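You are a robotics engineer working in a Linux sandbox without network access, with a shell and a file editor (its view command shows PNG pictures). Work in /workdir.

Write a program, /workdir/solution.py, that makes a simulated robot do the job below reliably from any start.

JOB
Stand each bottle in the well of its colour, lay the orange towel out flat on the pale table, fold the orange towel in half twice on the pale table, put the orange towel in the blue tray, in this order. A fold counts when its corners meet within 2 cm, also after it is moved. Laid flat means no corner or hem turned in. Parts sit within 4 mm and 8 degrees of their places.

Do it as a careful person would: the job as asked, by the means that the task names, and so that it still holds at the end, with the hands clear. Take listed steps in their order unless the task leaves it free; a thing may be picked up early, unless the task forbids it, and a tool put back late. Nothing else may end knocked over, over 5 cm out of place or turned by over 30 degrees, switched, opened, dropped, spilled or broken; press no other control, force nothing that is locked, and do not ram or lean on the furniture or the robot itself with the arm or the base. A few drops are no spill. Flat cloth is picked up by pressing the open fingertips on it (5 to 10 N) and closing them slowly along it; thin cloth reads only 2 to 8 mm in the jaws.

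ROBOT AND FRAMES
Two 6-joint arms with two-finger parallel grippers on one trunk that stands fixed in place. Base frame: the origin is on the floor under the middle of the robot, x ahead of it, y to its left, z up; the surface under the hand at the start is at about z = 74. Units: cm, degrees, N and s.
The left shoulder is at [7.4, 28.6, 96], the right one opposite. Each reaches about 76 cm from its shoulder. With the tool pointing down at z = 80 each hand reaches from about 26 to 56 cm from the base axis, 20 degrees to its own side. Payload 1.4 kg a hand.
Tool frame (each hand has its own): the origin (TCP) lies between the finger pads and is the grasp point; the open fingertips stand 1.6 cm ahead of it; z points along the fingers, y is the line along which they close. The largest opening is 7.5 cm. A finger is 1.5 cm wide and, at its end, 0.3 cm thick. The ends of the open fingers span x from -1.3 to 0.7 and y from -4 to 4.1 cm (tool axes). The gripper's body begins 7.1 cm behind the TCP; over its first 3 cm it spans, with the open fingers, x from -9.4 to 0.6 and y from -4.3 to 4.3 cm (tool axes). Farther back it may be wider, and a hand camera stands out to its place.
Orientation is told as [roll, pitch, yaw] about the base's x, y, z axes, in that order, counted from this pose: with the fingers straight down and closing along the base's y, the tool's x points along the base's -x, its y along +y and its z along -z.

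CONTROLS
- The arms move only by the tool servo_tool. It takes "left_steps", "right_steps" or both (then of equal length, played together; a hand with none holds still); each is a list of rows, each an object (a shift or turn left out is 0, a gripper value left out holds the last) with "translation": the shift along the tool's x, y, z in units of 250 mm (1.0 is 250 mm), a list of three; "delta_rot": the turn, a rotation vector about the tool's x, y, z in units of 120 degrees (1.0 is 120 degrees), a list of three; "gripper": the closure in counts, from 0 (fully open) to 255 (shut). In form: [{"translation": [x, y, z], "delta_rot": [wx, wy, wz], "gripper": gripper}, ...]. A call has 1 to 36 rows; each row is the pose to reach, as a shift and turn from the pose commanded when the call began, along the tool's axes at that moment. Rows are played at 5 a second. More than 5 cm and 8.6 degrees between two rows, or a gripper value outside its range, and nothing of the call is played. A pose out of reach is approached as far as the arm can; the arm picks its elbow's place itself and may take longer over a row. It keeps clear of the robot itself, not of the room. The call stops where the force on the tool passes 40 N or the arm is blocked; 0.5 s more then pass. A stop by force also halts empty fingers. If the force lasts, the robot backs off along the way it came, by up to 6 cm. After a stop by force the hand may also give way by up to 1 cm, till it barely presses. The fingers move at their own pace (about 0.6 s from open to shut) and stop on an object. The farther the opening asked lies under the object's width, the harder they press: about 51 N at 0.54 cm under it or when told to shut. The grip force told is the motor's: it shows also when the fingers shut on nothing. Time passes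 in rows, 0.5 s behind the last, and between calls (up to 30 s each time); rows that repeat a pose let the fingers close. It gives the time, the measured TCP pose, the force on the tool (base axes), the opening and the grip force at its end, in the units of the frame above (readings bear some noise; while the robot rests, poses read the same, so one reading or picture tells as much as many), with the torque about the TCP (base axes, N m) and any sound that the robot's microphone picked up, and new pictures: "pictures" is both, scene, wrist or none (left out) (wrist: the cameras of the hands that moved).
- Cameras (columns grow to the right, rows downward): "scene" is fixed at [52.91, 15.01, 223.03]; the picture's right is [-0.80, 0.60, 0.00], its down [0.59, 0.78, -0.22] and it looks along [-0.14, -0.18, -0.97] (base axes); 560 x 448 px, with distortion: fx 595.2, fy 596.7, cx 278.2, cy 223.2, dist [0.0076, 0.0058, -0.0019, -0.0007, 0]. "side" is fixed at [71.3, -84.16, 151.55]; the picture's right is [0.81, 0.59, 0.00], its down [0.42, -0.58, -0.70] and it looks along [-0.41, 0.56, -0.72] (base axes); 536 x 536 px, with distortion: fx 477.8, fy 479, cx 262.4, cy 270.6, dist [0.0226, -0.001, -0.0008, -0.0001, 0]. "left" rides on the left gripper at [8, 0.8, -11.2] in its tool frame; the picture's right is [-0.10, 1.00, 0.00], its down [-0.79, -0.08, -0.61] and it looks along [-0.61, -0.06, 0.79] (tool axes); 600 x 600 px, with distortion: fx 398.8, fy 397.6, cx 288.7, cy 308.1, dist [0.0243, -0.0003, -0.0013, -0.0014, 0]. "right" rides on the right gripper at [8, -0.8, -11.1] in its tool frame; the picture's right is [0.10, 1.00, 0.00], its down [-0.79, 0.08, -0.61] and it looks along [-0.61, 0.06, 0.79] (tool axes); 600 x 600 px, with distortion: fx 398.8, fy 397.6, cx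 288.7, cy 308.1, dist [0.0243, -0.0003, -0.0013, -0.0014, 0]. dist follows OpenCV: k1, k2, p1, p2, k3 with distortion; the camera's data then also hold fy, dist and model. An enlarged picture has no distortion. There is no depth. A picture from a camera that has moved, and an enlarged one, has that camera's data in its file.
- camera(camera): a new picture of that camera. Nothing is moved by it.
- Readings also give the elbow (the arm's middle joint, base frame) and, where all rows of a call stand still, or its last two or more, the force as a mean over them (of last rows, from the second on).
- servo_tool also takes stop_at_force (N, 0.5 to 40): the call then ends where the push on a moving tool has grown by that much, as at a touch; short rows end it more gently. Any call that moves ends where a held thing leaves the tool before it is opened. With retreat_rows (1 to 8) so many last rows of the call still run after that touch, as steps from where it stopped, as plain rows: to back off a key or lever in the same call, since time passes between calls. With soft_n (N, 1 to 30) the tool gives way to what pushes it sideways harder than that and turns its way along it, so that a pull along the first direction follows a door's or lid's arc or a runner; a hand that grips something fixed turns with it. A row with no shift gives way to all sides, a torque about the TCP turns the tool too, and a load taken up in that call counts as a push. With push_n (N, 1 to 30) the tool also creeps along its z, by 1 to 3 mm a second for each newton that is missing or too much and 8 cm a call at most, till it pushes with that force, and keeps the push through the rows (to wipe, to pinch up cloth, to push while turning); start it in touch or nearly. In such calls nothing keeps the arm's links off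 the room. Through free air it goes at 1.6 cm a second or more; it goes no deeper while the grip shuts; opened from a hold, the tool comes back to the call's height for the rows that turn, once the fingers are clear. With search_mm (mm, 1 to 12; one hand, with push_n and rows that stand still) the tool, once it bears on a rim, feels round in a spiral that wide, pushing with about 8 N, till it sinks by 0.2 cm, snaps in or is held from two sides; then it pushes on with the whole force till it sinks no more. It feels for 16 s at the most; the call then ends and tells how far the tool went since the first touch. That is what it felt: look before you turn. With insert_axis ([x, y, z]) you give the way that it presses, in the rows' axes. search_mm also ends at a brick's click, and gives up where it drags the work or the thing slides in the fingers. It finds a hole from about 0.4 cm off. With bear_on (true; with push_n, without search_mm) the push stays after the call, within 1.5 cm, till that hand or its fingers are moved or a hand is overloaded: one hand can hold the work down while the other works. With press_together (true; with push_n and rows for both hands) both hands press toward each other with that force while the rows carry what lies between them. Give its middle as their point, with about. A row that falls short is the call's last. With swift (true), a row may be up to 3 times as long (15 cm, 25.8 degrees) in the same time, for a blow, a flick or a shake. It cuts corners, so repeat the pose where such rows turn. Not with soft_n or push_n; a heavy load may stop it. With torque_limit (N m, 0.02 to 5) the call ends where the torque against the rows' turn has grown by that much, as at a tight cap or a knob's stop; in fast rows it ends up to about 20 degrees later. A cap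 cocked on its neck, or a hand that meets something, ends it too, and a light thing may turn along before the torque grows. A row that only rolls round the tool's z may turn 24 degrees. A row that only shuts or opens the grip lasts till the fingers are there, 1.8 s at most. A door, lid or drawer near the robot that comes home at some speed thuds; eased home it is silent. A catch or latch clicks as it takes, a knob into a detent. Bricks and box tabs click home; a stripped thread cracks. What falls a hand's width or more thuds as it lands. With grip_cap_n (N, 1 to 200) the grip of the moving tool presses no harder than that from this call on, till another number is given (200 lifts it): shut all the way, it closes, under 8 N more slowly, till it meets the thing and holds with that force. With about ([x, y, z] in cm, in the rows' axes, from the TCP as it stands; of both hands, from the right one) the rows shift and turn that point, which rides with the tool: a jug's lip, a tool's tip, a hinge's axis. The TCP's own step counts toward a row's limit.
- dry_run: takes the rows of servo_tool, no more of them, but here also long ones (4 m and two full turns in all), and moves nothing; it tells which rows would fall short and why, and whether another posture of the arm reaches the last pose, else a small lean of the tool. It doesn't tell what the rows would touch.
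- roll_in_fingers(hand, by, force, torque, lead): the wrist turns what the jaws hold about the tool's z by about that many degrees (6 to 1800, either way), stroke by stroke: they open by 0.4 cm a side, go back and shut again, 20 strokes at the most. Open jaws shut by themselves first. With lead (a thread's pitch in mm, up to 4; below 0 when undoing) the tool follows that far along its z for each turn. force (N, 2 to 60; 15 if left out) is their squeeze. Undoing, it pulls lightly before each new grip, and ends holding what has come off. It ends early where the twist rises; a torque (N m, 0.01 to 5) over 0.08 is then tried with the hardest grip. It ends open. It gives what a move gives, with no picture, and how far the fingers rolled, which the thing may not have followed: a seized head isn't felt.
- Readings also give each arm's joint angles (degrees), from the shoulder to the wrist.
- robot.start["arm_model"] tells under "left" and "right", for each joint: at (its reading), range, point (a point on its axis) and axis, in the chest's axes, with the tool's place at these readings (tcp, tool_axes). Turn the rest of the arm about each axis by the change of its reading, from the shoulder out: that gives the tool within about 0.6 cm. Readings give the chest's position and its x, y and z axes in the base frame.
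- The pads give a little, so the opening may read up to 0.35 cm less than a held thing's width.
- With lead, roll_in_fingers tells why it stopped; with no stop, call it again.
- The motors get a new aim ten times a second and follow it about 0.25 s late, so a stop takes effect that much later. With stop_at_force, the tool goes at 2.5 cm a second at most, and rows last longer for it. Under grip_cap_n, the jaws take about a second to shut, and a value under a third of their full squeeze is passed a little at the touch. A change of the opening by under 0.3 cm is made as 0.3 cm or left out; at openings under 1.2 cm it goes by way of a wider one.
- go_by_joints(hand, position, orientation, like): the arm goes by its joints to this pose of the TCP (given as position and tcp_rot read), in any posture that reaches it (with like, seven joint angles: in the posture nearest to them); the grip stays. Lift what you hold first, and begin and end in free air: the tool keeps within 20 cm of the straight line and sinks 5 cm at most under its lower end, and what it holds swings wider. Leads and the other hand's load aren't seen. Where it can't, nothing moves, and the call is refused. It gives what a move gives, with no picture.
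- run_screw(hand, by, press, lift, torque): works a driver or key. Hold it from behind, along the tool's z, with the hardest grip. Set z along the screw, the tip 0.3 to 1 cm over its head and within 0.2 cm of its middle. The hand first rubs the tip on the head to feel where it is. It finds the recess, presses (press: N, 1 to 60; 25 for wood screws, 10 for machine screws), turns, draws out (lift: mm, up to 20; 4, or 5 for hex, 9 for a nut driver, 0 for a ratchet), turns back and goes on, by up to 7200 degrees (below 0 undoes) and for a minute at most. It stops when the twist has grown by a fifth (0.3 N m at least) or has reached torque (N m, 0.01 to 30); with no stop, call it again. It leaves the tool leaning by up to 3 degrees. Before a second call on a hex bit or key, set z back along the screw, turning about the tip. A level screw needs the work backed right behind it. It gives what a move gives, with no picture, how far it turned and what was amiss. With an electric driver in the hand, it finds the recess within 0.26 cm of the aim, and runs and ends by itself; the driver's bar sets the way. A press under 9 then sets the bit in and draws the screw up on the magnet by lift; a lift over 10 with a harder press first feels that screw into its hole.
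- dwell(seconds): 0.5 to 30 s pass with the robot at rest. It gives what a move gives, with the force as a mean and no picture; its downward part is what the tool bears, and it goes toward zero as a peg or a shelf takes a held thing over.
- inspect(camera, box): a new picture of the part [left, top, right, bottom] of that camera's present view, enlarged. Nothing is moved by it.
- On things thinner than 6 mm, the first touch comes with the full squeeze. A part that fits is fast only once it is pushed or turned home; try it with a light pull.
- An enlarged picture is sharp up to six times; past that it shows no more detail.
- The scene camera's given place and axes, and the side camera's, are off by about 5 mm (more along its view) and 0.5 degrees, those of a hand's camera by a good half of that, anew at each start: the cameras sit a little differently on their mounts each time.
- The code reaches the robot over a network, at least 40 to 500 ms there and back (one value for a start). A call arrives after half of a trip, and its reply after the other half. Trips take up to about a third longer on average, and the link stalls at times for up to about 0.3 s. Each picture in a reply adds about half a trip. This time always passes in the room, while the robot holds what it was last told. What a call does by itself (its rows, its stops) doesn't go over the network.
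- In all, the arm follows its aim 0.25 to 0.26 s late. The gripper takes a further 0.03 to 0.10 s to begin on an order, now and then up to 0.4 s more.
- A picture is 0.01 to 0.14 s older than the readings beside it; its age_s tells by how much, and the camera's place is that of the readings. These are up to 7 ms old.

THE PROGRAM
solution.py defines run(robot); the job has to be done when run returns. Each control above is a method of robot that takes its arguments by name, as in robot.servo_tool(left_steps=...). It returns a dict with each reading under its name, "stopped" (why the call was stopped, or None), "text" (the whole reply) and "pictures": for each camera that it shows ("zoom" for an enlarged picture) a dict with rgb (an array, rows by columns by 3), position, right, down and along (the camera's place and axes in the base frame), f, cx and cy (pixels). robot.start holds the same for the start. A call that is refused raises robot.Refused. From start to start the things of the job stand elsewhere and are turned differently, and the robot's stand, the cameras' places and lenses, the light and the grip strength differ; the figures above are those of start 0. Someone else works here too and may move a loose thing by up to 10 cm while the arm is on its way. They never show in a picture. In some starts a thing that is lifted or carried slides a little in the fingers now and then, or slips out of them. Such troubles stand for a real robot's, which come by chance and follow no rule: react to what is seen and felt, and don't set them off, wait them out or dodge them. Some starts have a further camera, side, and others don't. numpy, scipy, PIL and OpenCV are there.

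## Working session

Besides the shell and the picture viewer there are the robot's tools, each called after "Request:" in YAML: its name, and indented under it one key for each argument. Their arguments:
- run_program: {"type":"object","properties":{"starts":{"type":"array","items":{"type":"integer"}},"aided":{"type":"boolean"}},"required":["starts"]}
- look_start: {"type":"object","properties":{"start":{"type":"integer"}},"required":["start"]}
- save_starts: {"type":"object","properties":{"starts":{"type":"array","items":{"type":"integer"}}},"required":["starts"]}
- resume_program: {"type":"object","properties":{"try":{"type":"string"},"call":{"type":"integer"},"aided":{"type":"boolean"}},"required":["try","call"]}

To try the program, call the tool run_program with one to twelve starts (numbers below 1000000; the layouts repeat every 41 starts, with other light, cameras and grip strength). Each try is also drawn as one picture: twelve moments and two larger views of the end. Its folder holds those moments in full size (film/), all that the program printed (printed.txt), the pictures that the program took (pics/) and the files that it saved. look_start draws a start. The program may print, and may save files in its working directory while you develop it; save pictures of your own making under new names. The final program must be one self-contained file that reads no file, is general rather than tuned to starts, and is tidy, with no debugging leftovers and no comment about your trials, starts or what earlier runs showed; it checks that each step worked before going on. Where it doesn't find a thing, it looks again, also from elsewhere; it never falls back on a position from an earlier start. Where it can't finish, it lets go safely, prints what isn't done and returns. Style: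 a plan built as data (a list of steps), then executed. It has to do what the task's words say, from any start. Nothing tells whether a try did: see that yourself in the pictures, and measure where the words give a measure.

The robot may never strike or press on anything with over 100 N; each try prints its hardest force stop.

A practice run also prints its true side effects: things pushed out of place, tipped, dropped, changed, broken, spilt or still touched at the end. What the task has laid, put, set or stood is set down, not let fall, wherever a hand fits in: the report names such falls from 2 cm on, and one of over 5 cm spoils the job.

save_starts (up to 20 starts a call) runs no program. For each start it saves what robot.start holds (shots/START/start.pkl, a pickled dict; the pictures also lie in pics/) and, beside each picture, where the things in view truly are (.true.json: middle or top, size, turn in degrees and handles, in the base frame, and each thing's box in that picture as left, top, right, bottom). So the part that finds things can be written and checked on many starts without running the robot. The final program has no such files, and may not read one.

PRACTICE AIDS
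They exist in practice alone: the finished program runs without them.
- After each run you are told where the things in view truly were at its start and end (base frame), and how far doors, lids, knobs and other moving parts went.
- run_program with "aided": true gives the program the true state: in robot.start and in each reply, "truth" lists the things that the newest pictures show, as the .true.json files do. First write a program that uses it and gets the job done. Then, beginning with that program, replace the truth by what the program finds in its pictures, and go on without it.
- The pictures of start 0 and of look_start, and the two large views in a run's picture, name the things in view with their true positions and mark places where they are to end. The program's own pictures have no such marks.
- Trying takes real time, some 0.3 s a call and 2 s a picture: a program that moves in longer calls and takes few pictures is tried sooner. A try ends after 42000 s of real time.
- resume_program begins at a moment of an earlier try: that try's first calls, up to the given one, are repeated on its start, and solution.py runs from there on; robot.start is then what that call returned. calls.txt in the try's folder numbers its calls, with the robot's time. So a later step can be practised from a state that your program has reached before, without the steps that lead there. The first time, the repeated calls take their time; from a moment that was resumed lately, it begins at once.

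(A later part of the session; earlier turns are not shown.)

```bash
cd /workdir && python3 - <<'E'
s=open('src/p4_see.py').read()
s=s.replace('''def bottle_mask(view, colour, holder, region):
    """What a view shows of a bottle within the hull of some points, without its well's ring."""
    mask = coloured(view, colour) & hull_mask(view.rgb.shape, view.pixel(region))
''','''def bottle_mask(view, colour, holder, region, barred=False):
    """What a view shows of a bottle within the hull of some points, without its well's ring."""
    mask = coloured(view, colour) & (hull_mask(view.rgb.shape, view.pixel(region)) > barred)
''')
s=s.replace('''    region = np.minimum(BENCH.corners(TABLE_Z + 2), [99, room.wall.p[1] - 0.8, 99])
    mask = bottle_mask(view, colour, room.holder, region)
''','''    region = placed(room.wall, rectangle(90, 100) + [0, -50.8, 2])
    mask = bottle_mask(view, colour, room.holder, region, broad_patches(view, "pale blue"))
''')
s=s.replace('''def wooden(view):''','''def broad_patches(view, colour):
    """Where a scene view shows more of a colour than a bottle has, with a margin."""
    broad = morph(mask_from_above(view, coloured(view, colour), TABLE), cv2.MORPH_ERODE, 9)
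    return sample(morph(broad, cv2.MORPH_DILATE, 18), TABLE.pixel(view.table_points())) > 0.5


def wooden(view):''')
s=s.replace("self.wall = self.board = self.tray = self.holder = None","self.wall = self.board = self.tray = self.holder = self.held = None")
open('src/p4_see.py','w').write(s)

s=open('src/p5_bottles.py').read()
a=s.index('def survey_bench');b=s.index('def reach_cost')
s=s[:a]+'''def search_table(rig, room):
    """Find the wall and the towel; gives points that take in the bottles and their holder."""
    clear_view(rig, Grid((17, -15), (55, 55), 4).points(), room.obstacles())
    view, points = rig.look(TABLE.corners()), TABLE.points()
    room.wall = room.wall or find_wall(view)

    def where(mask):
        return points[morph(mask_from_above(view, mask, TABLE), cv2.MORPH_OPEN, 2)][::7]

    room.cloth = where(coloured(view, "orange") & broad_patches(view, "orange"))
    white = (norm(tint(view)) < 0.12) & (view.rgb[..., 1] * view.balance[1] > 100)
    things = where(np.any([coloured(view, colour) for colour in COLOURS] + [white], axis=0)
                   & ~broad_patches(view, "pale blue"))
    things = things[np.all((things[:, :2] > [16, -35]) & (things[:, :2] < 72), axis=1)
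                    & (local(room.wall, things)[:, 1] < -1.5) & ~behind_arms(rig, things)]
    if not len(things):
        raise Trouble("the bottles are not in sight")
    return (things[:, None] + circle(5, count=8)).reshape(-1, 3)


def survey_bench(rig, room):
    """Find the holder, the board and the bottles in a scene view."""
    raise_hands(rig, room.obstacles())
    if len(room.bottles) < len(COLOURS):
        extent = search_table(rig, room)
    else:
        extent = np.vstack([bottle.p + circle(11, count=8) for bottle in room.bottles.values()]
                           + [placed(room.holder.pose, rectangle(34, 16))])
    clear_view(rig, extent[extent[:, 0] > 16], room.obstacles())
    view = rig.look(extent)
    room.bottles = {}
    room.holder = find_holder(view)
    room.board = find_board(view, room.holder)
    for colour in COLOURS:
        if not room.held or colour != room.held.colour:
            with contextlib.suppress(Trouble):
                room.bottles[colour] = find_bottle(view, room, colour)


'''+s[b:]
s=s.replace('''Transfer = namedtuple("Transfer", "hand grip opening place")
''','''Transfer = namedtuple("Transfer", "hand grip opening place")
Held = namedtuple("Held", "hand colour grip")
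''')
a=s.index('def check_bottle_held');b=s.index('def part_bottles')
s=s[:a]+'''def holds_bottle(rig, room):
    return bool(room.held) and 2.3 < rig.arms[room.held.hand].opening < 3.2


def fetch_bottle(rig, room, colour, transfer):
    """Pick a bottle up and bring it high over its place."""
    hand, bottle = transfer.hand, room.bottles[colour]
    make_way(rig, opposite(hand), room.obstacles())
    approach(rig, {hand: aloft(joined(bottle, transfer.grip))}, room.obstacles(),
             opening=transfer.opening)
    view = rig.hand_view(hand)
    mask, hidden = see_bottle(view, room, colour, bottle)
    misfit, seen = refit_bottle(view, mask, bottle, hidden)
    dbg("before grip", colour, misfit, seen.p - bottle.p); dbg_bottle(view, mask, seen, room)  #dbg
    if misfit > 0.6 or norm(seen.p - bottle.p) > 1.6:
        raise Trouble(f"the {colour} bottle is not where it was")
    pick = joined(seen, transfer.grip)
    descend(rig, hand, pick, 0.3)
    rig.set_jaws([hand], 0.0, rest=2, grip_cap_n=BOTTLE_SQUEEZE)
    if rig.arms[hand].opening > 2.9:
        rig.call("dwell", seconds=0.7)
    room.held = Held(hand, colour, joined(inverted(seen), rig.arms[hand].pose))
    if not holds_bottle(rig, room):
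        raise Trouble(f"the {hand} hand missed the {colour} bottle")
    del room.bottles[colour]
    rig.go(hand, shifted(pick, 1.5 * UP), aloft(pick))
    approach(rig, {hand: aloft(joined(transfer.place, transfer.grip))}, room.obstacles())


def measure_grip(rig, room, view):
    """See in the hand's camera how the held bottle sits, for it may have slid."""
    hand, colour, grip = room.held
    if not holds_bottle(rig, room):
        raise Trouble(f"the {colour} bottle has left the {hand} hand")
    tool = rig.arms[hand].pose
    pivot = frame(grip.p[2] * UP, bearing(grip.R[:, 1]) - 90)
    guess = joined(joined(tool, inverted(grip)), pivot)
    guess = shifted(guess, -local(tool, guess.p)[1] * tool.R[:, 1])
    mask, hidden = see_bottle(view, room, colour, joined(guess, inverted(pivot)))
    for swivel, tolerance in ((0, 0.13), (4, 0.2)):
        misfit, seen = fit_outline(view, mask, BOTTLE - pivot.p, guess,
                                   np.array([0.25, 0.1, 0.15, 0, swivel, 0]), hidden)
        dbg("in hand", colour, misfit, local(guess, seen.p), turn_vector(guess.R.T @ seen.R)); dbg_bottle(view, mask, joined(seen, inverted(pivot)), room)  #dbg
        if misfit < tolerance:
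            room.held = Held(hand, colour, joined(joined(pivot, inverted(seen)), tool))
            break


def held_pose(rig, room):
    return joined(rig.arms[room.held.hand].pose, inverted(room.held.grip))


def lower_bottle(rig, room, place, up):
    """Lower the held bottle slowly to the level of a place; gives how far it stays above."""
    hand = room.held.hand
    drop = (held_pose(rig, room).p - place.p) @ up + 0.1
    rig.move({hand: [shifted(rig.arms[hand].aim, -drop * up)]}, speed=3, loaded=True)
    dbg("lowered", local(place, held_pose(rig, room).p))  #dbg
    return (held_pose(rig, room).p - place.p) @ up


def release_bottle(rig, room, place):
    hand, room.bottles[room.held.colour] = room.held.hand, place
    rig.set_jaws([hand], 3.9, grip_cap_n=200, loaded=True)
    room.held = None
    rig.move({hand: [shifted(rig.arms[hand].aim, z * UP) for z in (1.5, 4.5)]})
    raise_hands(rig, room.obstacles(), [hand])


def set_bottle_down(rig, room, place):
    measure_grip(rig, room, rig.hand_view(room.held.hand))
    descend(rig, room.held.hand, shifted(joined(place, room.held.grip), 0.6 * UP), 0.5)
    lower_bottle(rig, room, place, UP)
    release_bottle(rig, room, place)


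def insert_bottle(rig, room, colour):
    """Take a standing bottle to its well, and see that it stands there."""
    def over_well(height, facing=0):
        R = room.holder.pose.R
        return Pose(room.well(colour) + height * R[:, 2], R @ turn("z", facing))

    cost, transfer = plan_transfer(rig, room, colour, range(-40, 41, 10), YAWS, 5.2,
                                   stacked([over_well(-WELL_DEPTH, yaw) for yaw in YAWS]))
    if np.isinf(cost):
        raise Trouble(f"no grip takes the {colour} bottle to its well")
    hand, arm = transfer.hand, rig.arms[transfer.hand]
    facing = bearing(transfer.place.R[:, 0] @ room.holder.pose.R)
    dbg("INSERT", colour, cost, hand, transfer.grip.R[:, 2], transfer.opening)  #dbg
    fetch_bottle(rig, room, colour, transfer)
    for tolerance in (0.3, 0.1):
        view = rig.hand_view(hand)
        room.holder = fit_holder(view, room.holder)
        measure_grip(rig, room, view)
        descend(rig, hand, joined(over_well(0.6, facing), room.held.grip), tolerance)
    dbg("aligned", local(over_well(0), held_pose(rig, room).p))  #dbg
    up = room.holder.pose.R[:, 2]
    for depth in (0.8, WELL_DEPTH):
        short = lower_bottle(rig, room, over_well(-depth), up)
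        if short > 0.3 + 0.2 * depth:
            rig.move({hand: [shifted(arm.aim, short * up)]}, loaded=True)
            rig.move({hand: [arm.aim]}, rest=2, push_n=6, search_mm=5,
                     insert_axis=(-up @ arm.aim.R).tolist())
            dbg("SEARCHED", local(over_well(0), held_pose(rig, room).p))  #dbg
            break
    if local(over_well(-WELL_DEPTH), held_pose(rig, room).p)[2] > 1.1:
        raise Trouble(f"the {colour} bottle does not go into its well")
    release_bottle(rig, room, over_well(-WELL_DEPTH))
    view = rig.hand_view(hand)
    mask, hidden = see_bottle(view, room, colour, room.bottles[colour])
    room.bottles[colour] = refit_bottle(view, mask, room.bottles[colour], hidden)[1]
    dbg("seated", local(over_well(0), room.bottles[colour].p)); dbg_bottle(view, mask, room.bottles[colour], room)  #dbg


def free_places(room, colour, near, upright):
    """Poses in which a bottle can be put down with room around it, and a cost for each."""
    radius = BOTTLE_RADIUS if upright else BOTTLE_HEIGHT / 2
    spots = Grid((23, -6), (58, 56), 3).points().reshape(-1, 3)
    grounds = room.ground(spots[:, None] + circle(radius + 1.2, count=12))
    spots = at_height(spots, grounds[:, 0])
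    gap = np.min([box_distance(box, spots + 2 * UP) for box in room.obstacles(but=[colour, "board"])]
                 + [room.off_towel(spots)], axis=0)
    cost = 4 * np.clip(1 - (gap - radius) / 7, 0, 1) ** 2 + (norm(spots - near) / 40) ** 2
    fit = (np.ptp(grounds, axis=1) == 0) & (gap > radius + 1.5)
    spot, yaw = combinations(np.flatnonzero(fit), YAWS[::2]).astype(int)
    if upright:
        return Pose(spots[spot], turn_by(yaw[:, None] * UP)), cost[spot]
    return lying_pose(spots[spot], yaw), cost[spot]


def park_bottle(rig, room):
    """Put the held bottle down on a free place."""
    (hand, colour, grip), now = room.held, held_pose(rig, room)
    places, costs = free_places(room, colour, now.p, stands(now))
    costs += reach_cost(rig, hand, joined(places, grip), room.obstacles(), 3.9)
    if np.isinf(costs.min()):
        raise Trouble(f"there is no place to put the {colour} bottle down")
    place = chosen(places, costs.argmin())
    approach(rig, {hand: aloft(joined(place, grip))}, room.obstacles())
    set_bottle_down(rig, room, place)


'''+s[b:]
a=s.index('def plan_righting')
s=s[:a]+'''def plan_righting(rig, room, colour):
    """How to stand a lying bottle on a free place, or else lay it where that can be done."""
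    def best(leans, height, places, costs):
        few = np.argsort(costs)[:900]
        return min((plan_transfer(rig, room, colour, sign * leans, [spin], height,
                                  chosen(places, few), costs[few])
                    for sign, spin in ((1, 0), (-1, 180))), key=lambda plan: plan[0])

    near = room.bottles[colour].p
    cost, transfer = best(np.arange(36, 61, 6), 4.6, *free_places(room, colour, near, True))
    if cost < 12:
        return cost, transfer
    places, costs = free_places(room, colour, near, False)
    later = np.min([reach_cost(rig, hand, joined(places, Pose(4.6 * UP, attitude(0, 48))),
                               room.obstacles(but=[colour]), 5.0) + (hand == "right")
                    for hand in HANDS], axis=0)
    return best(np.arange(60, 121, 15), 3.0, places, costs + 2 * later)


def seat_bottle(rig, room, colour):
    """Stand a bottle in its well, by way of other places if it lies."""
    for _ in range(4):
        if colour not in room.bottles:
            raise Trouble(f"the {colour} bottle is not in sight")
        if stands(room.bottles[colour]):
            insert_bottle(rig, room, colour)
            return
        cost, transfer = plan_righting(rig, room, colour)
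        if np.isinf(cost):
            dbg("PART", colour)  #dbg
            part_bottles(rig, room, colour)
        else:
            dbg("STAND", colour, cost, transfer.hand, transfer.grip.R[:, 2], transfer.opening, transfer.place.p, stands(transfer.place))  #dbg
            fetch_bottle(rig, room, colour, transfer)
            set_bottle_down(rig, room, transfer.place)


def bottle_order(room):
    """Standing bottles first, and of the lying ones those with the fewest neighbours."""
    def rank(colour):
        bottle = room.bottles.get(colour)
        if not bottle:
            return 9
        return 0 if stands(bottle) else sum(norm(other.p - bottle.p) < 4.5
                                            for other in room.bottles.values())

    return sorted(COLOURS, key=rank)


'''
open('src/p5_bottles.py','w').write(s)
s=open('src/p1_base.py').read()
s=s.replace("import itertools\nfrom collections import namedtuple\n","import contextlib\nimport itertools\nfrom collections import namedtuple\nfrom functools import partial\n")
open('src/p1_base.py','w').write(s)
E
cat > src/p9_job.py <<'E'
# ---------------------------------------------------------------- the job

# act makes one attempt, done looks at its outcome, and recover makes ready for another attempt.
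Step = namedtuple("Step", "name act done recover attempts")


def recover_bottles(rig, room):
    if not holds_bottle(rig, room):
        room.held = None
        rig.set_jaws(HANDS, 3.9, grip_cap_n=200)
    survey_bench(rig, room)
    if room.held:
        park_bottle(rig, room)


def bottle_steps(room):
    return [Step(f"stand the {colour} bottle in its well", partial(seat_bottle, colour=colour),
                 lambda rig, room, colour=colour: room.seated(colour), recover_bottles, 6)
            for colour in bottle_order(room)]


def carry_out(rig, room, step):
    for attempt in range(step.attempts):
        try:
            if attempt:
                step.recover(rig, room)
            if not step.done(rig, room):
                step.act(rig, room)
            if step.done(rig, room):
                dbg("DONE", step.name)  #dbg
                return True
            print(f"{step.name}: the check failed")
            dbg("CHECK FAILED", step.name)  #dbg
        except Trouble as trouble:
            print(f"{step.name}: {trouble}")
            dbg("TROUBLE", trouble)  #dbg
    return False
E
cat > src/tb.py <<'E'
def run(robot):
    _take_truth(robot.start);rig=Rig(robot);room=Room()
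    calibrate(rig);save_cal(rig)
    survey_bench(rig,room)
    for step in bottle_steps(room): carry_out(rig,room,step._replace(attempts=3))
    survey_bench(rig,room);print([room.seated(c) for c in COLOURS])
E
python3 dev/build.py tb && python3 dev/s1.py z | grep 006_ ; python3 -m pyflakes solution.py 2>/dev/null | head
```

```text
1641 lines
006_start1 wall 49.8 off [ 0.65 -0.33] board 0.1 -1 r 0.04 p 0.02 y 0.35 b 0.15 g 0.11 tray [ 0.17 -0.15] 4.6s
006_start3 wall 44.2 off [-0.49  1.5 ] board 0.5 2 r 0.36 p 0.65 y 0.54 b 0.56 g 0.60 tray [2.44 1.99] 4.3s
006_start7 wall 49.9 off [ 1.2  -0.72] board 0.6 -3 r 0.27 p 0.33 y 0.35 b 0.34 g 0.26 tray [ 0.71 -0.24] 4.4s
006_start22 wall 50.0 off [-0.82 -0.31] board 0.2 0 r 0.23 p 0.34 y 0.15 b 0.39 g 0.38 tray [-1.56 -0.74] 4.3s
006_start27 wall 59.9 off [-0.09  0.52] board 0.2 0 r 0.12 p 0.34 y 0.10 b 0.22 g 0.14 tray [0.51 0.84] 4.4s
```

Request:
run_program:
  starts: [0,5,7,15,17,21,22,23]
  aided: true

```text
start 0: the program ran to its end; ended at 144 s after 89 calls; force stops 0; side effects: none; picture: runs/028_start0/film.png
truly, at the start (base frame, cm): white bottle holder middle [39.1, 22.4, 76.3], turned -88.0 degrees; green treatment bottle middle [20.4, 13.5, 75.4], turned 95.0 degrees; blue treatment bottle middle [32.5, 32.6, 78.9], turned 27.0 degrees; yellow treatment bottle middle [28.9, 11.7, 78.9], turned -88.0 degrees; purple treatment bottle middle [28.6, 22.1, 78.9], turned -88.0 degrees; red treatment bottle middle [20.2, 16.4, 75.4], turned -82.0 degrees; orange towel middle [33.4, -22.4, 76.4], its own corners [[42.5, -24.1, 74.3], [39.5, -13.2, 74.3], [32.8, -9.0, 74.3], [20.2, -30.2, 74.5]], 28% lying open; pale table top [50.0, -29.2, 74.0], turned 90.0 degrees; towel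 tray top [32.7, -45.9, 74.4], turned -67.0 degrees; small project board middle [34.1, 22.2, 74.4], turned -88.0 degrees; blue tray middle [32.7, -45.9, 75.7], turned -67.0 degrees
truly, at the end (base frame, cm): white bottle holder middle [39.1, 22.4, 76.3], turned -88.0 degrees; green treatment bottle middle [20.4, 12.7, 75.4], turned 93.0 degrees; blue treatment bottle middle [39.0, 27.0, 79.4], turned 87.0 degrees; yellow treatment bottle middle [39.2, 22.4, 79.4], turned -59.0 degrees; purple treatment bottle middle [39.2, 17.7, 79.4], turned -88.0 degrees; red treatment bottle middle [19.8, 17.8, 75.4], turned -79.0 degrees; orange towel middle [33.4, -22.4, 76.4], its own corners [[42.5, -24.1, 74.3], [39.5, -13.2, 74.3], [32.8, -9.0, 74.3], [20.2, -30.2, 74.5]], 28% lying open; pale table top [50.0, -29.2, 74.0], turned 90.0 degrees; towel tray top [32.7, -45.9, 74.4], turned -67.0 degrees; blue tray middle [32.7, -45.9, 75.7], turned -67.0 degrees; small project board middle [34.1, 22.2, 74.4], turned -88.0 degrees
stand the red bottle in its well: the red bottle lies where no hand can take it
stand the red bottle in its well: the red bottle lies where no hand can take it
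stand the red bottle in its well: the red bottle lies where no hand can take it
stand the green bottle in its well: the green bottle lies where no hand can take it
stand the green bottle in its well: the green bottle lies where no hand can take it
stand the green bottle in its well: the green bottle lies where no hand can take it
[False, True, True, True, False]

start 5: the program ran to its end; ended at 176 s after 97 calls; force stops 0; side effects: none; picture: runs/028_start5/film.png
truly, at the start (base frame, cm): white bottle holder middle [46.7, 17.2, 76.3], turned 84.0 degrees; green treatment bottle middle [37.3, 15.7, 78.9], turned -4.0 degrees; blue treatment bottle middle [29.0, 34.2, 78.9], turned 99.0 degrees; yellow treatment bottle middle [23.8, 18.9, 75.4], turned 87.0 degrees; purple treatment bottle middle [32.3, 5.8, 75.4], turned 1.0 degrees; red treatment bottle middle [22.9, 27.0, 75.4], turned -88.0 degrees; orange towel middle [43.9, -14.3, 76.3], its own corners [[53.4, -16.0, 74.3], [47.9, -5.4, 74.3], [41.7, -1.5, 74.3], [32.6, -25.2, 74.4]], 29% lying open; pale table top [55.0, -29.2, 74.0], turned 90.0 degrees; towel tray top [40.7, -42.1, 74.4], turned -84.0 degrees; small project board middle [38.2, 22.9, 74.4], turned -89.0 degrees; blue tray middle [40.7, -42.1, 75.7], turned -84.0 degrees
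truly, at the end (base frame, cm): white bottle holder middle [46.7, 17.2, 76.3], turned 84.0 degrees; green treatment bottle middle [45.6, 7.7, 79.4], turned -26.0 degrees; blue treatment bottle middle [46.3, 12.6, 79.4], turned 62.0 degrees; yellow treatment bottle middle [23.8, 18.9, 75.4], turned 87.0 degrees; purple treatment bottle middle [47.3, 22.0, 79.4], turned 8.0 degrees; red treatment bottle middle [22.9, 27.0, 75.4], turned -88.0 degrees; orange towel middle [43.9, -14.3, 76.3], its own corners [[53.4, -16.0, 74.3], [47.9, -5.4, 74.3], [41.7, -1.5, 74.3], [32.6, -25.2, 74.4]], 29% lying open; pale table top [55.0, -29.2, 74.0], turned 90.0 degrees; towel tray top [40.7, -42.1, 74.4], turned -84.0 degrees; blue tray middle [40.7, -42.1, 75.7], turned -84.0 degrees; small project board middle [38.2, 22.9, 74.4], turned -89.0 degrees
stand the red bottle in its well: the red bottle lies where no hand can take it
stand the red bottle in its well: the red bottle lies where no hand can take it
stand the red bottle in its well: the red bottle lies where no hand can take it
stand the yellow bottle in its well: the yellow bottle lies where no hand can take it
stand the yellow bottle in its well: the yellow bottle lies where no hand can take it
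stand the yellow bottle in its well: the yellow bottle lies where no hand can take it
[False, False, False, False, False]

start 7: the program ran to its end; ended at 203 s after 116 calls; force stops 0; side effects: none; picture: runs/028_start7/film.png
truly, at the start (base frame, cm): white bottle holder middle [42.7, 35.1, 76.3], turned -106.0 degrees; green treatment bottle middle [45.7, 15.0, 78.9], turned -13.0 degrees; blue treatment bottle middle [23.2, 35.1, 75.4], turned -89.0 degrees; yellow treatment bottle middle [23.2, 19.1, 75.4], turned 93.0 degrees; purple treatment bottle middle [34.3, 10.3, 78.9], turned -41.0 degrees; red treatment bottle middle [32.0, 28.0, 78.9], turned -87.0 degrees; orange towel middle [42.6, -12.8, 76.1], its own corners [[52.1, -14.5, 74.3], [46.8, -3.7, 74.3], [40.5, 0.1, 76.6], [30.2, -21.7, 74.5]], 30% lying open; pale table top [55.0, -29.2, 74.0], turned 90.0 degrees; towel tray top [38.4, -48.6, 74.4], turned -89.0 degrees; small project board middle [37.8, 23.1, 74.4], turned -87.0 degrees; blue tray middle [38.4, -48.6, 75.7], turned -89.0 degrees
truly, at the end (base frame, cm): white bottle holder middle [42.7, 35.0, 76.3], turned -106.0 degrees; green treatment bottle middle [21.8, 6.1, 78.0], turned 137.0 degrees; blue treatment bottle middle [23.2, 35.1, 75.4], turned -89.0 degrees; yellow treatment bottle middle [23.2, 19.1, 75.4], turned 93.0 degrees; purple treatment bottle middle [41.3, 30.5, 79.4], turned -13.0 degrees; red treatment bottle middle [40.0, 25.7, 79.4], turned -90.0 degrees; orange towel middle [42.6, -12.8, 76.1], its own corners [[52.1, -14.5, 74.3], [46.8, -3.7, 74.3], [40.5, 0.1, 76.6], [30.2, -21.7, 74.5]], 30% lying open; pale table top [55.0, -29.2, 74.0], turned 90.0 degrees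; towel tray top [38.4, -48.6, 74.4], turned -89.0 degrees; blue tray middle [38.4, -48.6, 75.7], turned -89.0 degrees; small project board middle [37.8, 23.1, 74.4], turned -87.0 degrees
stand the green bottle in its well: the bottle holder is not where it was
stand the green bottle in its well: the bottle holder is not where it was
stand the green bottle in its well: the bottle holder is not where it was
stand the yellow bottle in its well: the yellow bottle lies where no hand can take it
stand the yellow bottle in its well: the yellow bottle lies where no hand can take it
stand the yellow bottle in its well: the yellow bottle lies where no hand can take it
stand the blue bottle in its well: the blue bottle lies where no hand can take it
stand the blue bottle in its well: the blue bottle lies where no hand can take it
stand the blue bottle in its well: the blue bottle lies where no hand can take it
[True, True, False, False, False]

start 15: the program ran to its end; ended at 121 s after 84 calls; force stops 0; side effects: none; picture: runs/028_start15/film.png
truly, at the start (base frame, cm): white bottle holder middle [42.5, 35.0, 76.3], turned 80.0 degrees; green treatment bottle middle [35.0, 17.8, 78.9], turned -83.0 degrees; blue treatment bottle middle [31.8, 39.8, 75.4], turned -173.0 degrees; yellow treatment bottle middle [45.4, 19.7, 78.9], turned 87.0 degrees; purple treatment bottle middle [34.4, 22.9, 78.9], turned -83.0 degrees; red treatment bottle middle [25.7, 13.6, 75.5], turned -94.0 degrees; orange towel middle [39.9, -19.7, 76.3], its own corners [[49.3, -20.0, 74.3], [44.0, -9.4, 74.3], [34.4, -6.0, 74.3], [31.1, -30.8, 74.4]], 29% lying open; pale table top [55.0, -29.2, 74.0], turned 90.0 degrees; towel tray top [34.3, -48.1, 74.4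], turned -88.0 degrees; small project board middle [39.8, 23.6, 74.4], turned -83.0 degrees; blue tray middle [34.3, -48.1, 75.7], turned -88.0 degrees
truly, at the end (base frame, cm): white bottle holder middle [42.5, 35.0, 76.3], turned 80.0 degrees; green treatment bottle middle [40.9, 25.6, 79.4], turned -63.0 degrees; blue treatment bottle middle [31.8, 39.8, 75.4], turned -173.0 degrees; yellow treatment bottle middle [42.4, 35.1, 79.4], turned 92.0 degrees; purple treatment bottle middle [43.5, 39.8, 79.4], turned -123.0 degrees; red treatment bottle middle [25.7, 13.6, 75.5], turned -94.0 degrees; orange towel middle [39.9, -19.7, 76.3], its own corners [[49.3, -20.0, 74.3], [44.0, -9.4, 74.3], [34.4, -6.0, 74.3], [31.1, -30.8, 74.4]], 29% lying open; pale table top [55.0, -29.2, 74.0], turned 90.0 degrees; towel tray top [34.3, -48.1, 74.4], turned -88.0 degrees; blue tray middle [34.3, -48.1, 75.7], turned -88.0 degrees; small project board middle [39.8, 23.6, 74.4], turned -83.0 degrees
stand the red bottle in its well: the red bottle lies where no hand can take it
stand the red bottle in its well: the red bottle lies where no hand can take it
stand the red bottle in its well: the red bottle lies where no hand can take it
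stand the blue bottle in its well: the blue bottle lies where no hand can take it
stand the blue bottle in its well: the blue bottle lies where no hand can take it
stand the blue bottle in its well: the blue bottle lies where no hand can take it
[False, True, True, False, True]

start 17: the program crashed; ended at 11 s after 10 calls; force stops 0; side effects: none; picture: runs/028_start17/film.png
truly, at the start (base frame, cm): white bottle holder middle [37.5, 29.3, 76.3], turned -98.0 degrees; green treatment bottle middle [24.3, 21.9, 78.9], turned 172.0 degrees; blue treatment bottle middle [32.2, 48.5, 75.4], turned 169.0 degrees; yellow treatment bottle middle [31.6, 28.9, 78.9], turned 94.0 degrees; purple treatment bottle middle [19.5, 37.9, 75.4], turned 79.0 degrees; red treatment bottle middle [19.8, 45.7, 75.4], turned -104.0 degrees; orange towel middle [38.1, -8.9, 76.2], its own corners [[47.1, -9.6, 74.3], [41.1, 1.4, 74.3], [32.4, 3.1, 77.9], [28.3, -19.1, 74.3]], 29% lying open; pale table top [50.0, -19.2, 74.0], turned 90.0 degrees; towel tray top [36.3, -46.2, 74.4], turned -106.0 degrees; small project board middle [32.6, 30.0, 74.4], turned -98.0 degrees
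truly, at the end (base frame, cm): white bottle holder middle [37.5, 29.3, 76.3], turned -98.0 degrees; green treatment bottle middle [24.3, 21.9, 78.9], turned 172.0 degrees; blue treatment bottle middle [32.2, 48.5, 75.4], turned 169.0 degrees; yellow treatment bottle middle [31.6, 28.9, 78.9], turned 94.0 degrees; purple treatment bottle middle [19.5, 37.9, 75.4], turned 79.0 degrees; red treatment bottle middle [19.8, 45.7, 75.4], turned -104.0 degrees; orange towel middle [38.1, -8.9, 76.2], its own corners [[47.1, -9.6, 74.3], [41.1, 1.4, 74.3], [32.4, 3.1, 77.9], [28.3, -19.1, 74.3]], 29% lying open; pale table top [50.0, -19.2, 74.0], turned 90.0 degrees; towel tray top [36.3, -46.2, 74.4], turned -106.0 degrees; small project board middle [32.6, 30.0, 74.4], turned -98.0 degrees; blue tray middle [36.3, -46.2, 75.7], turned -106.0 degrees
Traceback (most recent call last):
  File "solution.py", line 1638, in run
    calibrate(rig);save_cal(rig)
    ~~~~~~~~~^^^^^
  File "solution.py", line 808, in calibrate
    rig.travel({hand: [Pose(at_height(shoulder(hand) + (reach + 2 * again)
    ~~~~~~~~~~^^^^^^^^^^^^^^^^^^^^^^^^^^^^^^^^^^^^^^^^^^^^^^^^^^^^^^^^^^^^
  File "solution.py", line 466, in travel
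    raise Trouble(stopped)
<run_path>.Trouble: out of reach

start 21: the program ran to its end; ended at 188 s after 115 calls; force stops 0; side effects: none; picture: runs/028_start21/film.png
truly, at the start (base frame, cm): white bottle holder middle [41.9, 33.9, 76.3], turned -77.0 degrees; green treatment bottle middle [22.6, 25.5, 75.4], turned -90.0 degrees; blue treatment bottle middle [40.1, 8.4, 75.4], turned -177.0 degrees; yellow treatment bottle middle [28.6, 7.5, 75.5], turned 178.0 degrees; purple treatment bottle middle [34.3, 29.0, 78.9], turned 178.0 degrees; red treatment bottle middle [23.2, 28.5, 75.4], turned -87.0 degrees; orange towel middle [36.3, -16.3, 76.1], its own corners [[46.0, -18.7, 74.3], [41.2, -8.0, 74.3], [35.1, -2.6, 74.3], [22.8, -23.5, 74.4]], 32% lying open; pale table top [55.0, -29.2, 74.0], turned 90.0 degrees; towel tray top [35.7, -43.8, 74.4], turned -78.0 degrees; small project board middle [38.0, 25.3, 74.4], turned -88.0 degrees; blue tray middle [35.7, -43.8, 75.7], turned -78.0 degrees
truly, at the end (base frame, cm): white bottle holder middle [41.9, 33.9, 76.3], turned -77.0 degrees; green treatment bottle middle [22.1, 17.6, 75.5], turned -94.0 degrees; blue treatment bottle middle [40.8, 38.4, 79.4], turned -125.0 degrees; yellow treatment bottle middle [41.9, 34.1, 79.4], turned 114.0 degrees; purple treatment bottle middle [43.0, 29.3, 79.4], turned 176.0 degrees; red treatment bottle middle [23.0, 31.5, 75.5], turned 94.0 degrees; orange towel middle [36.3, -16.3, 76.1], its own corners [[46.0, -18.7, 74.3], [41.2, -8.0, 74.3], [35.1, -2.6, 74.3], [22.8, -23.5, 74.4]], 32% lying open; pale table top [55.0, -29.2, 74.0], turned 90.0 degrees; towel tray top [35.7, -43.8, 74.4], turned -78.0 degrees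; blue tray middle [35.7, -43.8, 75.7], turned -78.0 degrees; small project board middle [38.0, 25.3, 74.4], turned -88.0 degrees
stand the red bottle in its well: the red bottle lies where no hand can take it
stand the red bottle in its well: the red bottle lies where no hand can take it
stand the red bottle in its well: the red bottle lies where no hand can take it
stand the green bottle in its well: the green bottle lies where no hand can take it
stand the green bottle in its well: the green bottle lies where no hand can take it
stand the green bottle in its well: the green bottle lies where no hand can take it
[False, True, True, False, False]

start 22: the program ran to its end; ended at 163 s after 109 calls; force stops 0; side effects: none; picture: runs/028_start22/film.png
truly, at the start (base frame, cm): white bottle holder middle [39.7, 33.8, 76.3], turned 101.0 degrees; green treatment bottle middle [32.6, 8.0, 78.9], turned -40.0 degrees; blue treatment bottle middle [30.3, 32.9, 78.9], turned 127.0 degrees; yellow treatment bottle middle [30.7, 22.9, 78.9], turned 11.0 degrees; purple treatment bottle middle [42.0, 14.0, 78.9], turned -60.0 degrees; red treatment bottle middle [23.6, 14.7, 75.4], turned 90.0 degrees; orange towel middle [42.7, -13.0, 76.3], its own corners [[52.0, -13.4, 74.3], [46.7, -2.8, 74.3], [36.7, -0.6, 77.9], [33.2, -24.0, 74.3]], 27% lying open; pale table top [55.0, -29.2, 74.0], turned 90.0 degrees; towel tray top [44.6, -51.5, 74.4], turned -110.0 degrees; small project board middle [37.1, 20.6, 74.4], turned -90.0 degrees; blue tray middle [44.6, -51.5, 75.7], turned -110.0 degrees
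truly, at the end (base frame, cm): white bottle holder middle [39.5, 32.6, 76.3], turned 91.0 degrees; green treatment bottle middle [39.7, 23.1, 79.4], turned -11.0 degrees; blue treatment bottle middle [39.7, 27.8, 79.4], turned 121.0 degrees; yellow treatment bottle middle [39.6, 32.5, 79.4], turned 21.0 degrees; purple treatment bottle middle [39.5, 37.5, 79.4], turned -29.0 degrees; red treatment bottle middle [23.6, 14.7, 75.4], turned 90.0 degrees; orange towel middle [42.7, -13.0, 76.3], its own corners [[52.0, -13.4, 74.3], [46.7, -2.8, 74.3], [36.7, -0.6, 77.9], [33.2, -24.0, 74.3]], 27% lying open; pale table top [55.0, -29.2, 74.0], turned 90.0 degrees; towel tray top [44.6, -51.5, 74.4], turned -110.0 degrees; blue tray middle [44.6, -51.5, 75.7], turned -110.0 degrees; small project board middle [37.2, 20.7, 74.4], turned -90.0 degrees
stand the blue bottle in its well: the check failed
stand the red bottle in its well: the red bottle lies where no hand can take it
stand the red bottle in its well: the red bottle lies where no hand can take it
stand the red bottle in its well: the red bottle lies where no hand can take it
[False, True, True, True, True]

start 23: the program ran to its end; ended at 143 s after 78 calls; force stops 0; side effects: none; picture: runs/028_start23/film.png
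truly, at the start (base frame, cm): white bottle holder middle [44.9, 12.0, 76.3], turned 101.0 degrees; green treatment bottle middle [24.0, 18.5, 75.4], turned 84.0 degrees; blue treatment bottle middle [34.3, 27.2, 78.9], turned 164.0 degrees; yellow treatment bottle middle [28.8, 11.3, 78.9], turned 88.0 degrees; purple treatment bottle middle [35.2, 13.5, 78.9], turned 137.0 degrees; red treatment bottle middle [23.3, 26.6, 75.4], turned -91.0 degrees; orange towel middle [47.0, -17.9, 76.4], its own corners [[56.3, -18.4, 74.3], [50.3, -8.3, 74.3], [41.7, -5.5, 76.6], [36.8, -27.6, 74.4]], 27% lying open; pale table top [55.0, -34.3, 74.0], turned 90.0 degrees; towel tray top [37.5, -57.2, 74.4], turned -109.0 degrees; small project board middle [37.8, 14.7, 74.4], turned -94.0 degrees; blue tray middle [37.5, -57.2, 75.7], turned -109.0 degrees
truly, at the end (base frame, cm): white bottle holder middle [44.9, 12.0, 76.3], turned 101.0 degrees; green treatment bottle middle [24.0, 18.5, 75.4], turned 84.0 degrees; blue treatment bottle middle [34.3, 27.2, 78.9], turned 164.0 degrees; yellow treatment bottle middle [44.9, 12.0, 79.4], turned 98.0 degrees; purple treatment bottle middle [44.0, 16.9, 79.4], turned 147.0 degrees; red treatment bottle middle [23.3, 26.6, 75.4], turned -91.0 degrees; orange towel middle [47.0, -17.9, 76.4], its own corners [[56.3, -18.4, 74.3], [50.3, -8.3, 74.3], [41.7, -5.5, 76.6], [36.8, -27.6, 74.4]], 27% lying open; pale table top [55.0, -34.3, 74.0], turned 90.0 degrees; towel tray top [37.5, -57.2, 74.4], turned -109.0 degrees; blue tray middle [37.5, -57.2, 75.7], turned -109.0 degrees; small project board middle [37.8, 14.7, 74.4], turned -94.0 degrees
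stand the blue bottle in its well: the blue bottle is not where it was
stand the blue bottle in its well: the blue bottle is not where it was
stand the blue bottle in its well: the blue bottle is not where it was
stand the red bottle in its well: the red bottle lies where no hand can take it
stand the red bottle in its well: the red bottle lies where no hand can take it
stand the red bottle in its well: the red bottle lies where no hand can take it
stand the green bottle in its well: the green bottle lies where no hand can take it
stand the green bottle in its well: the green bottle lies where no hand can take it
stand the green bottle in its well: the green bottle lies where no hand can take it
[False, True, True, False, False]
```

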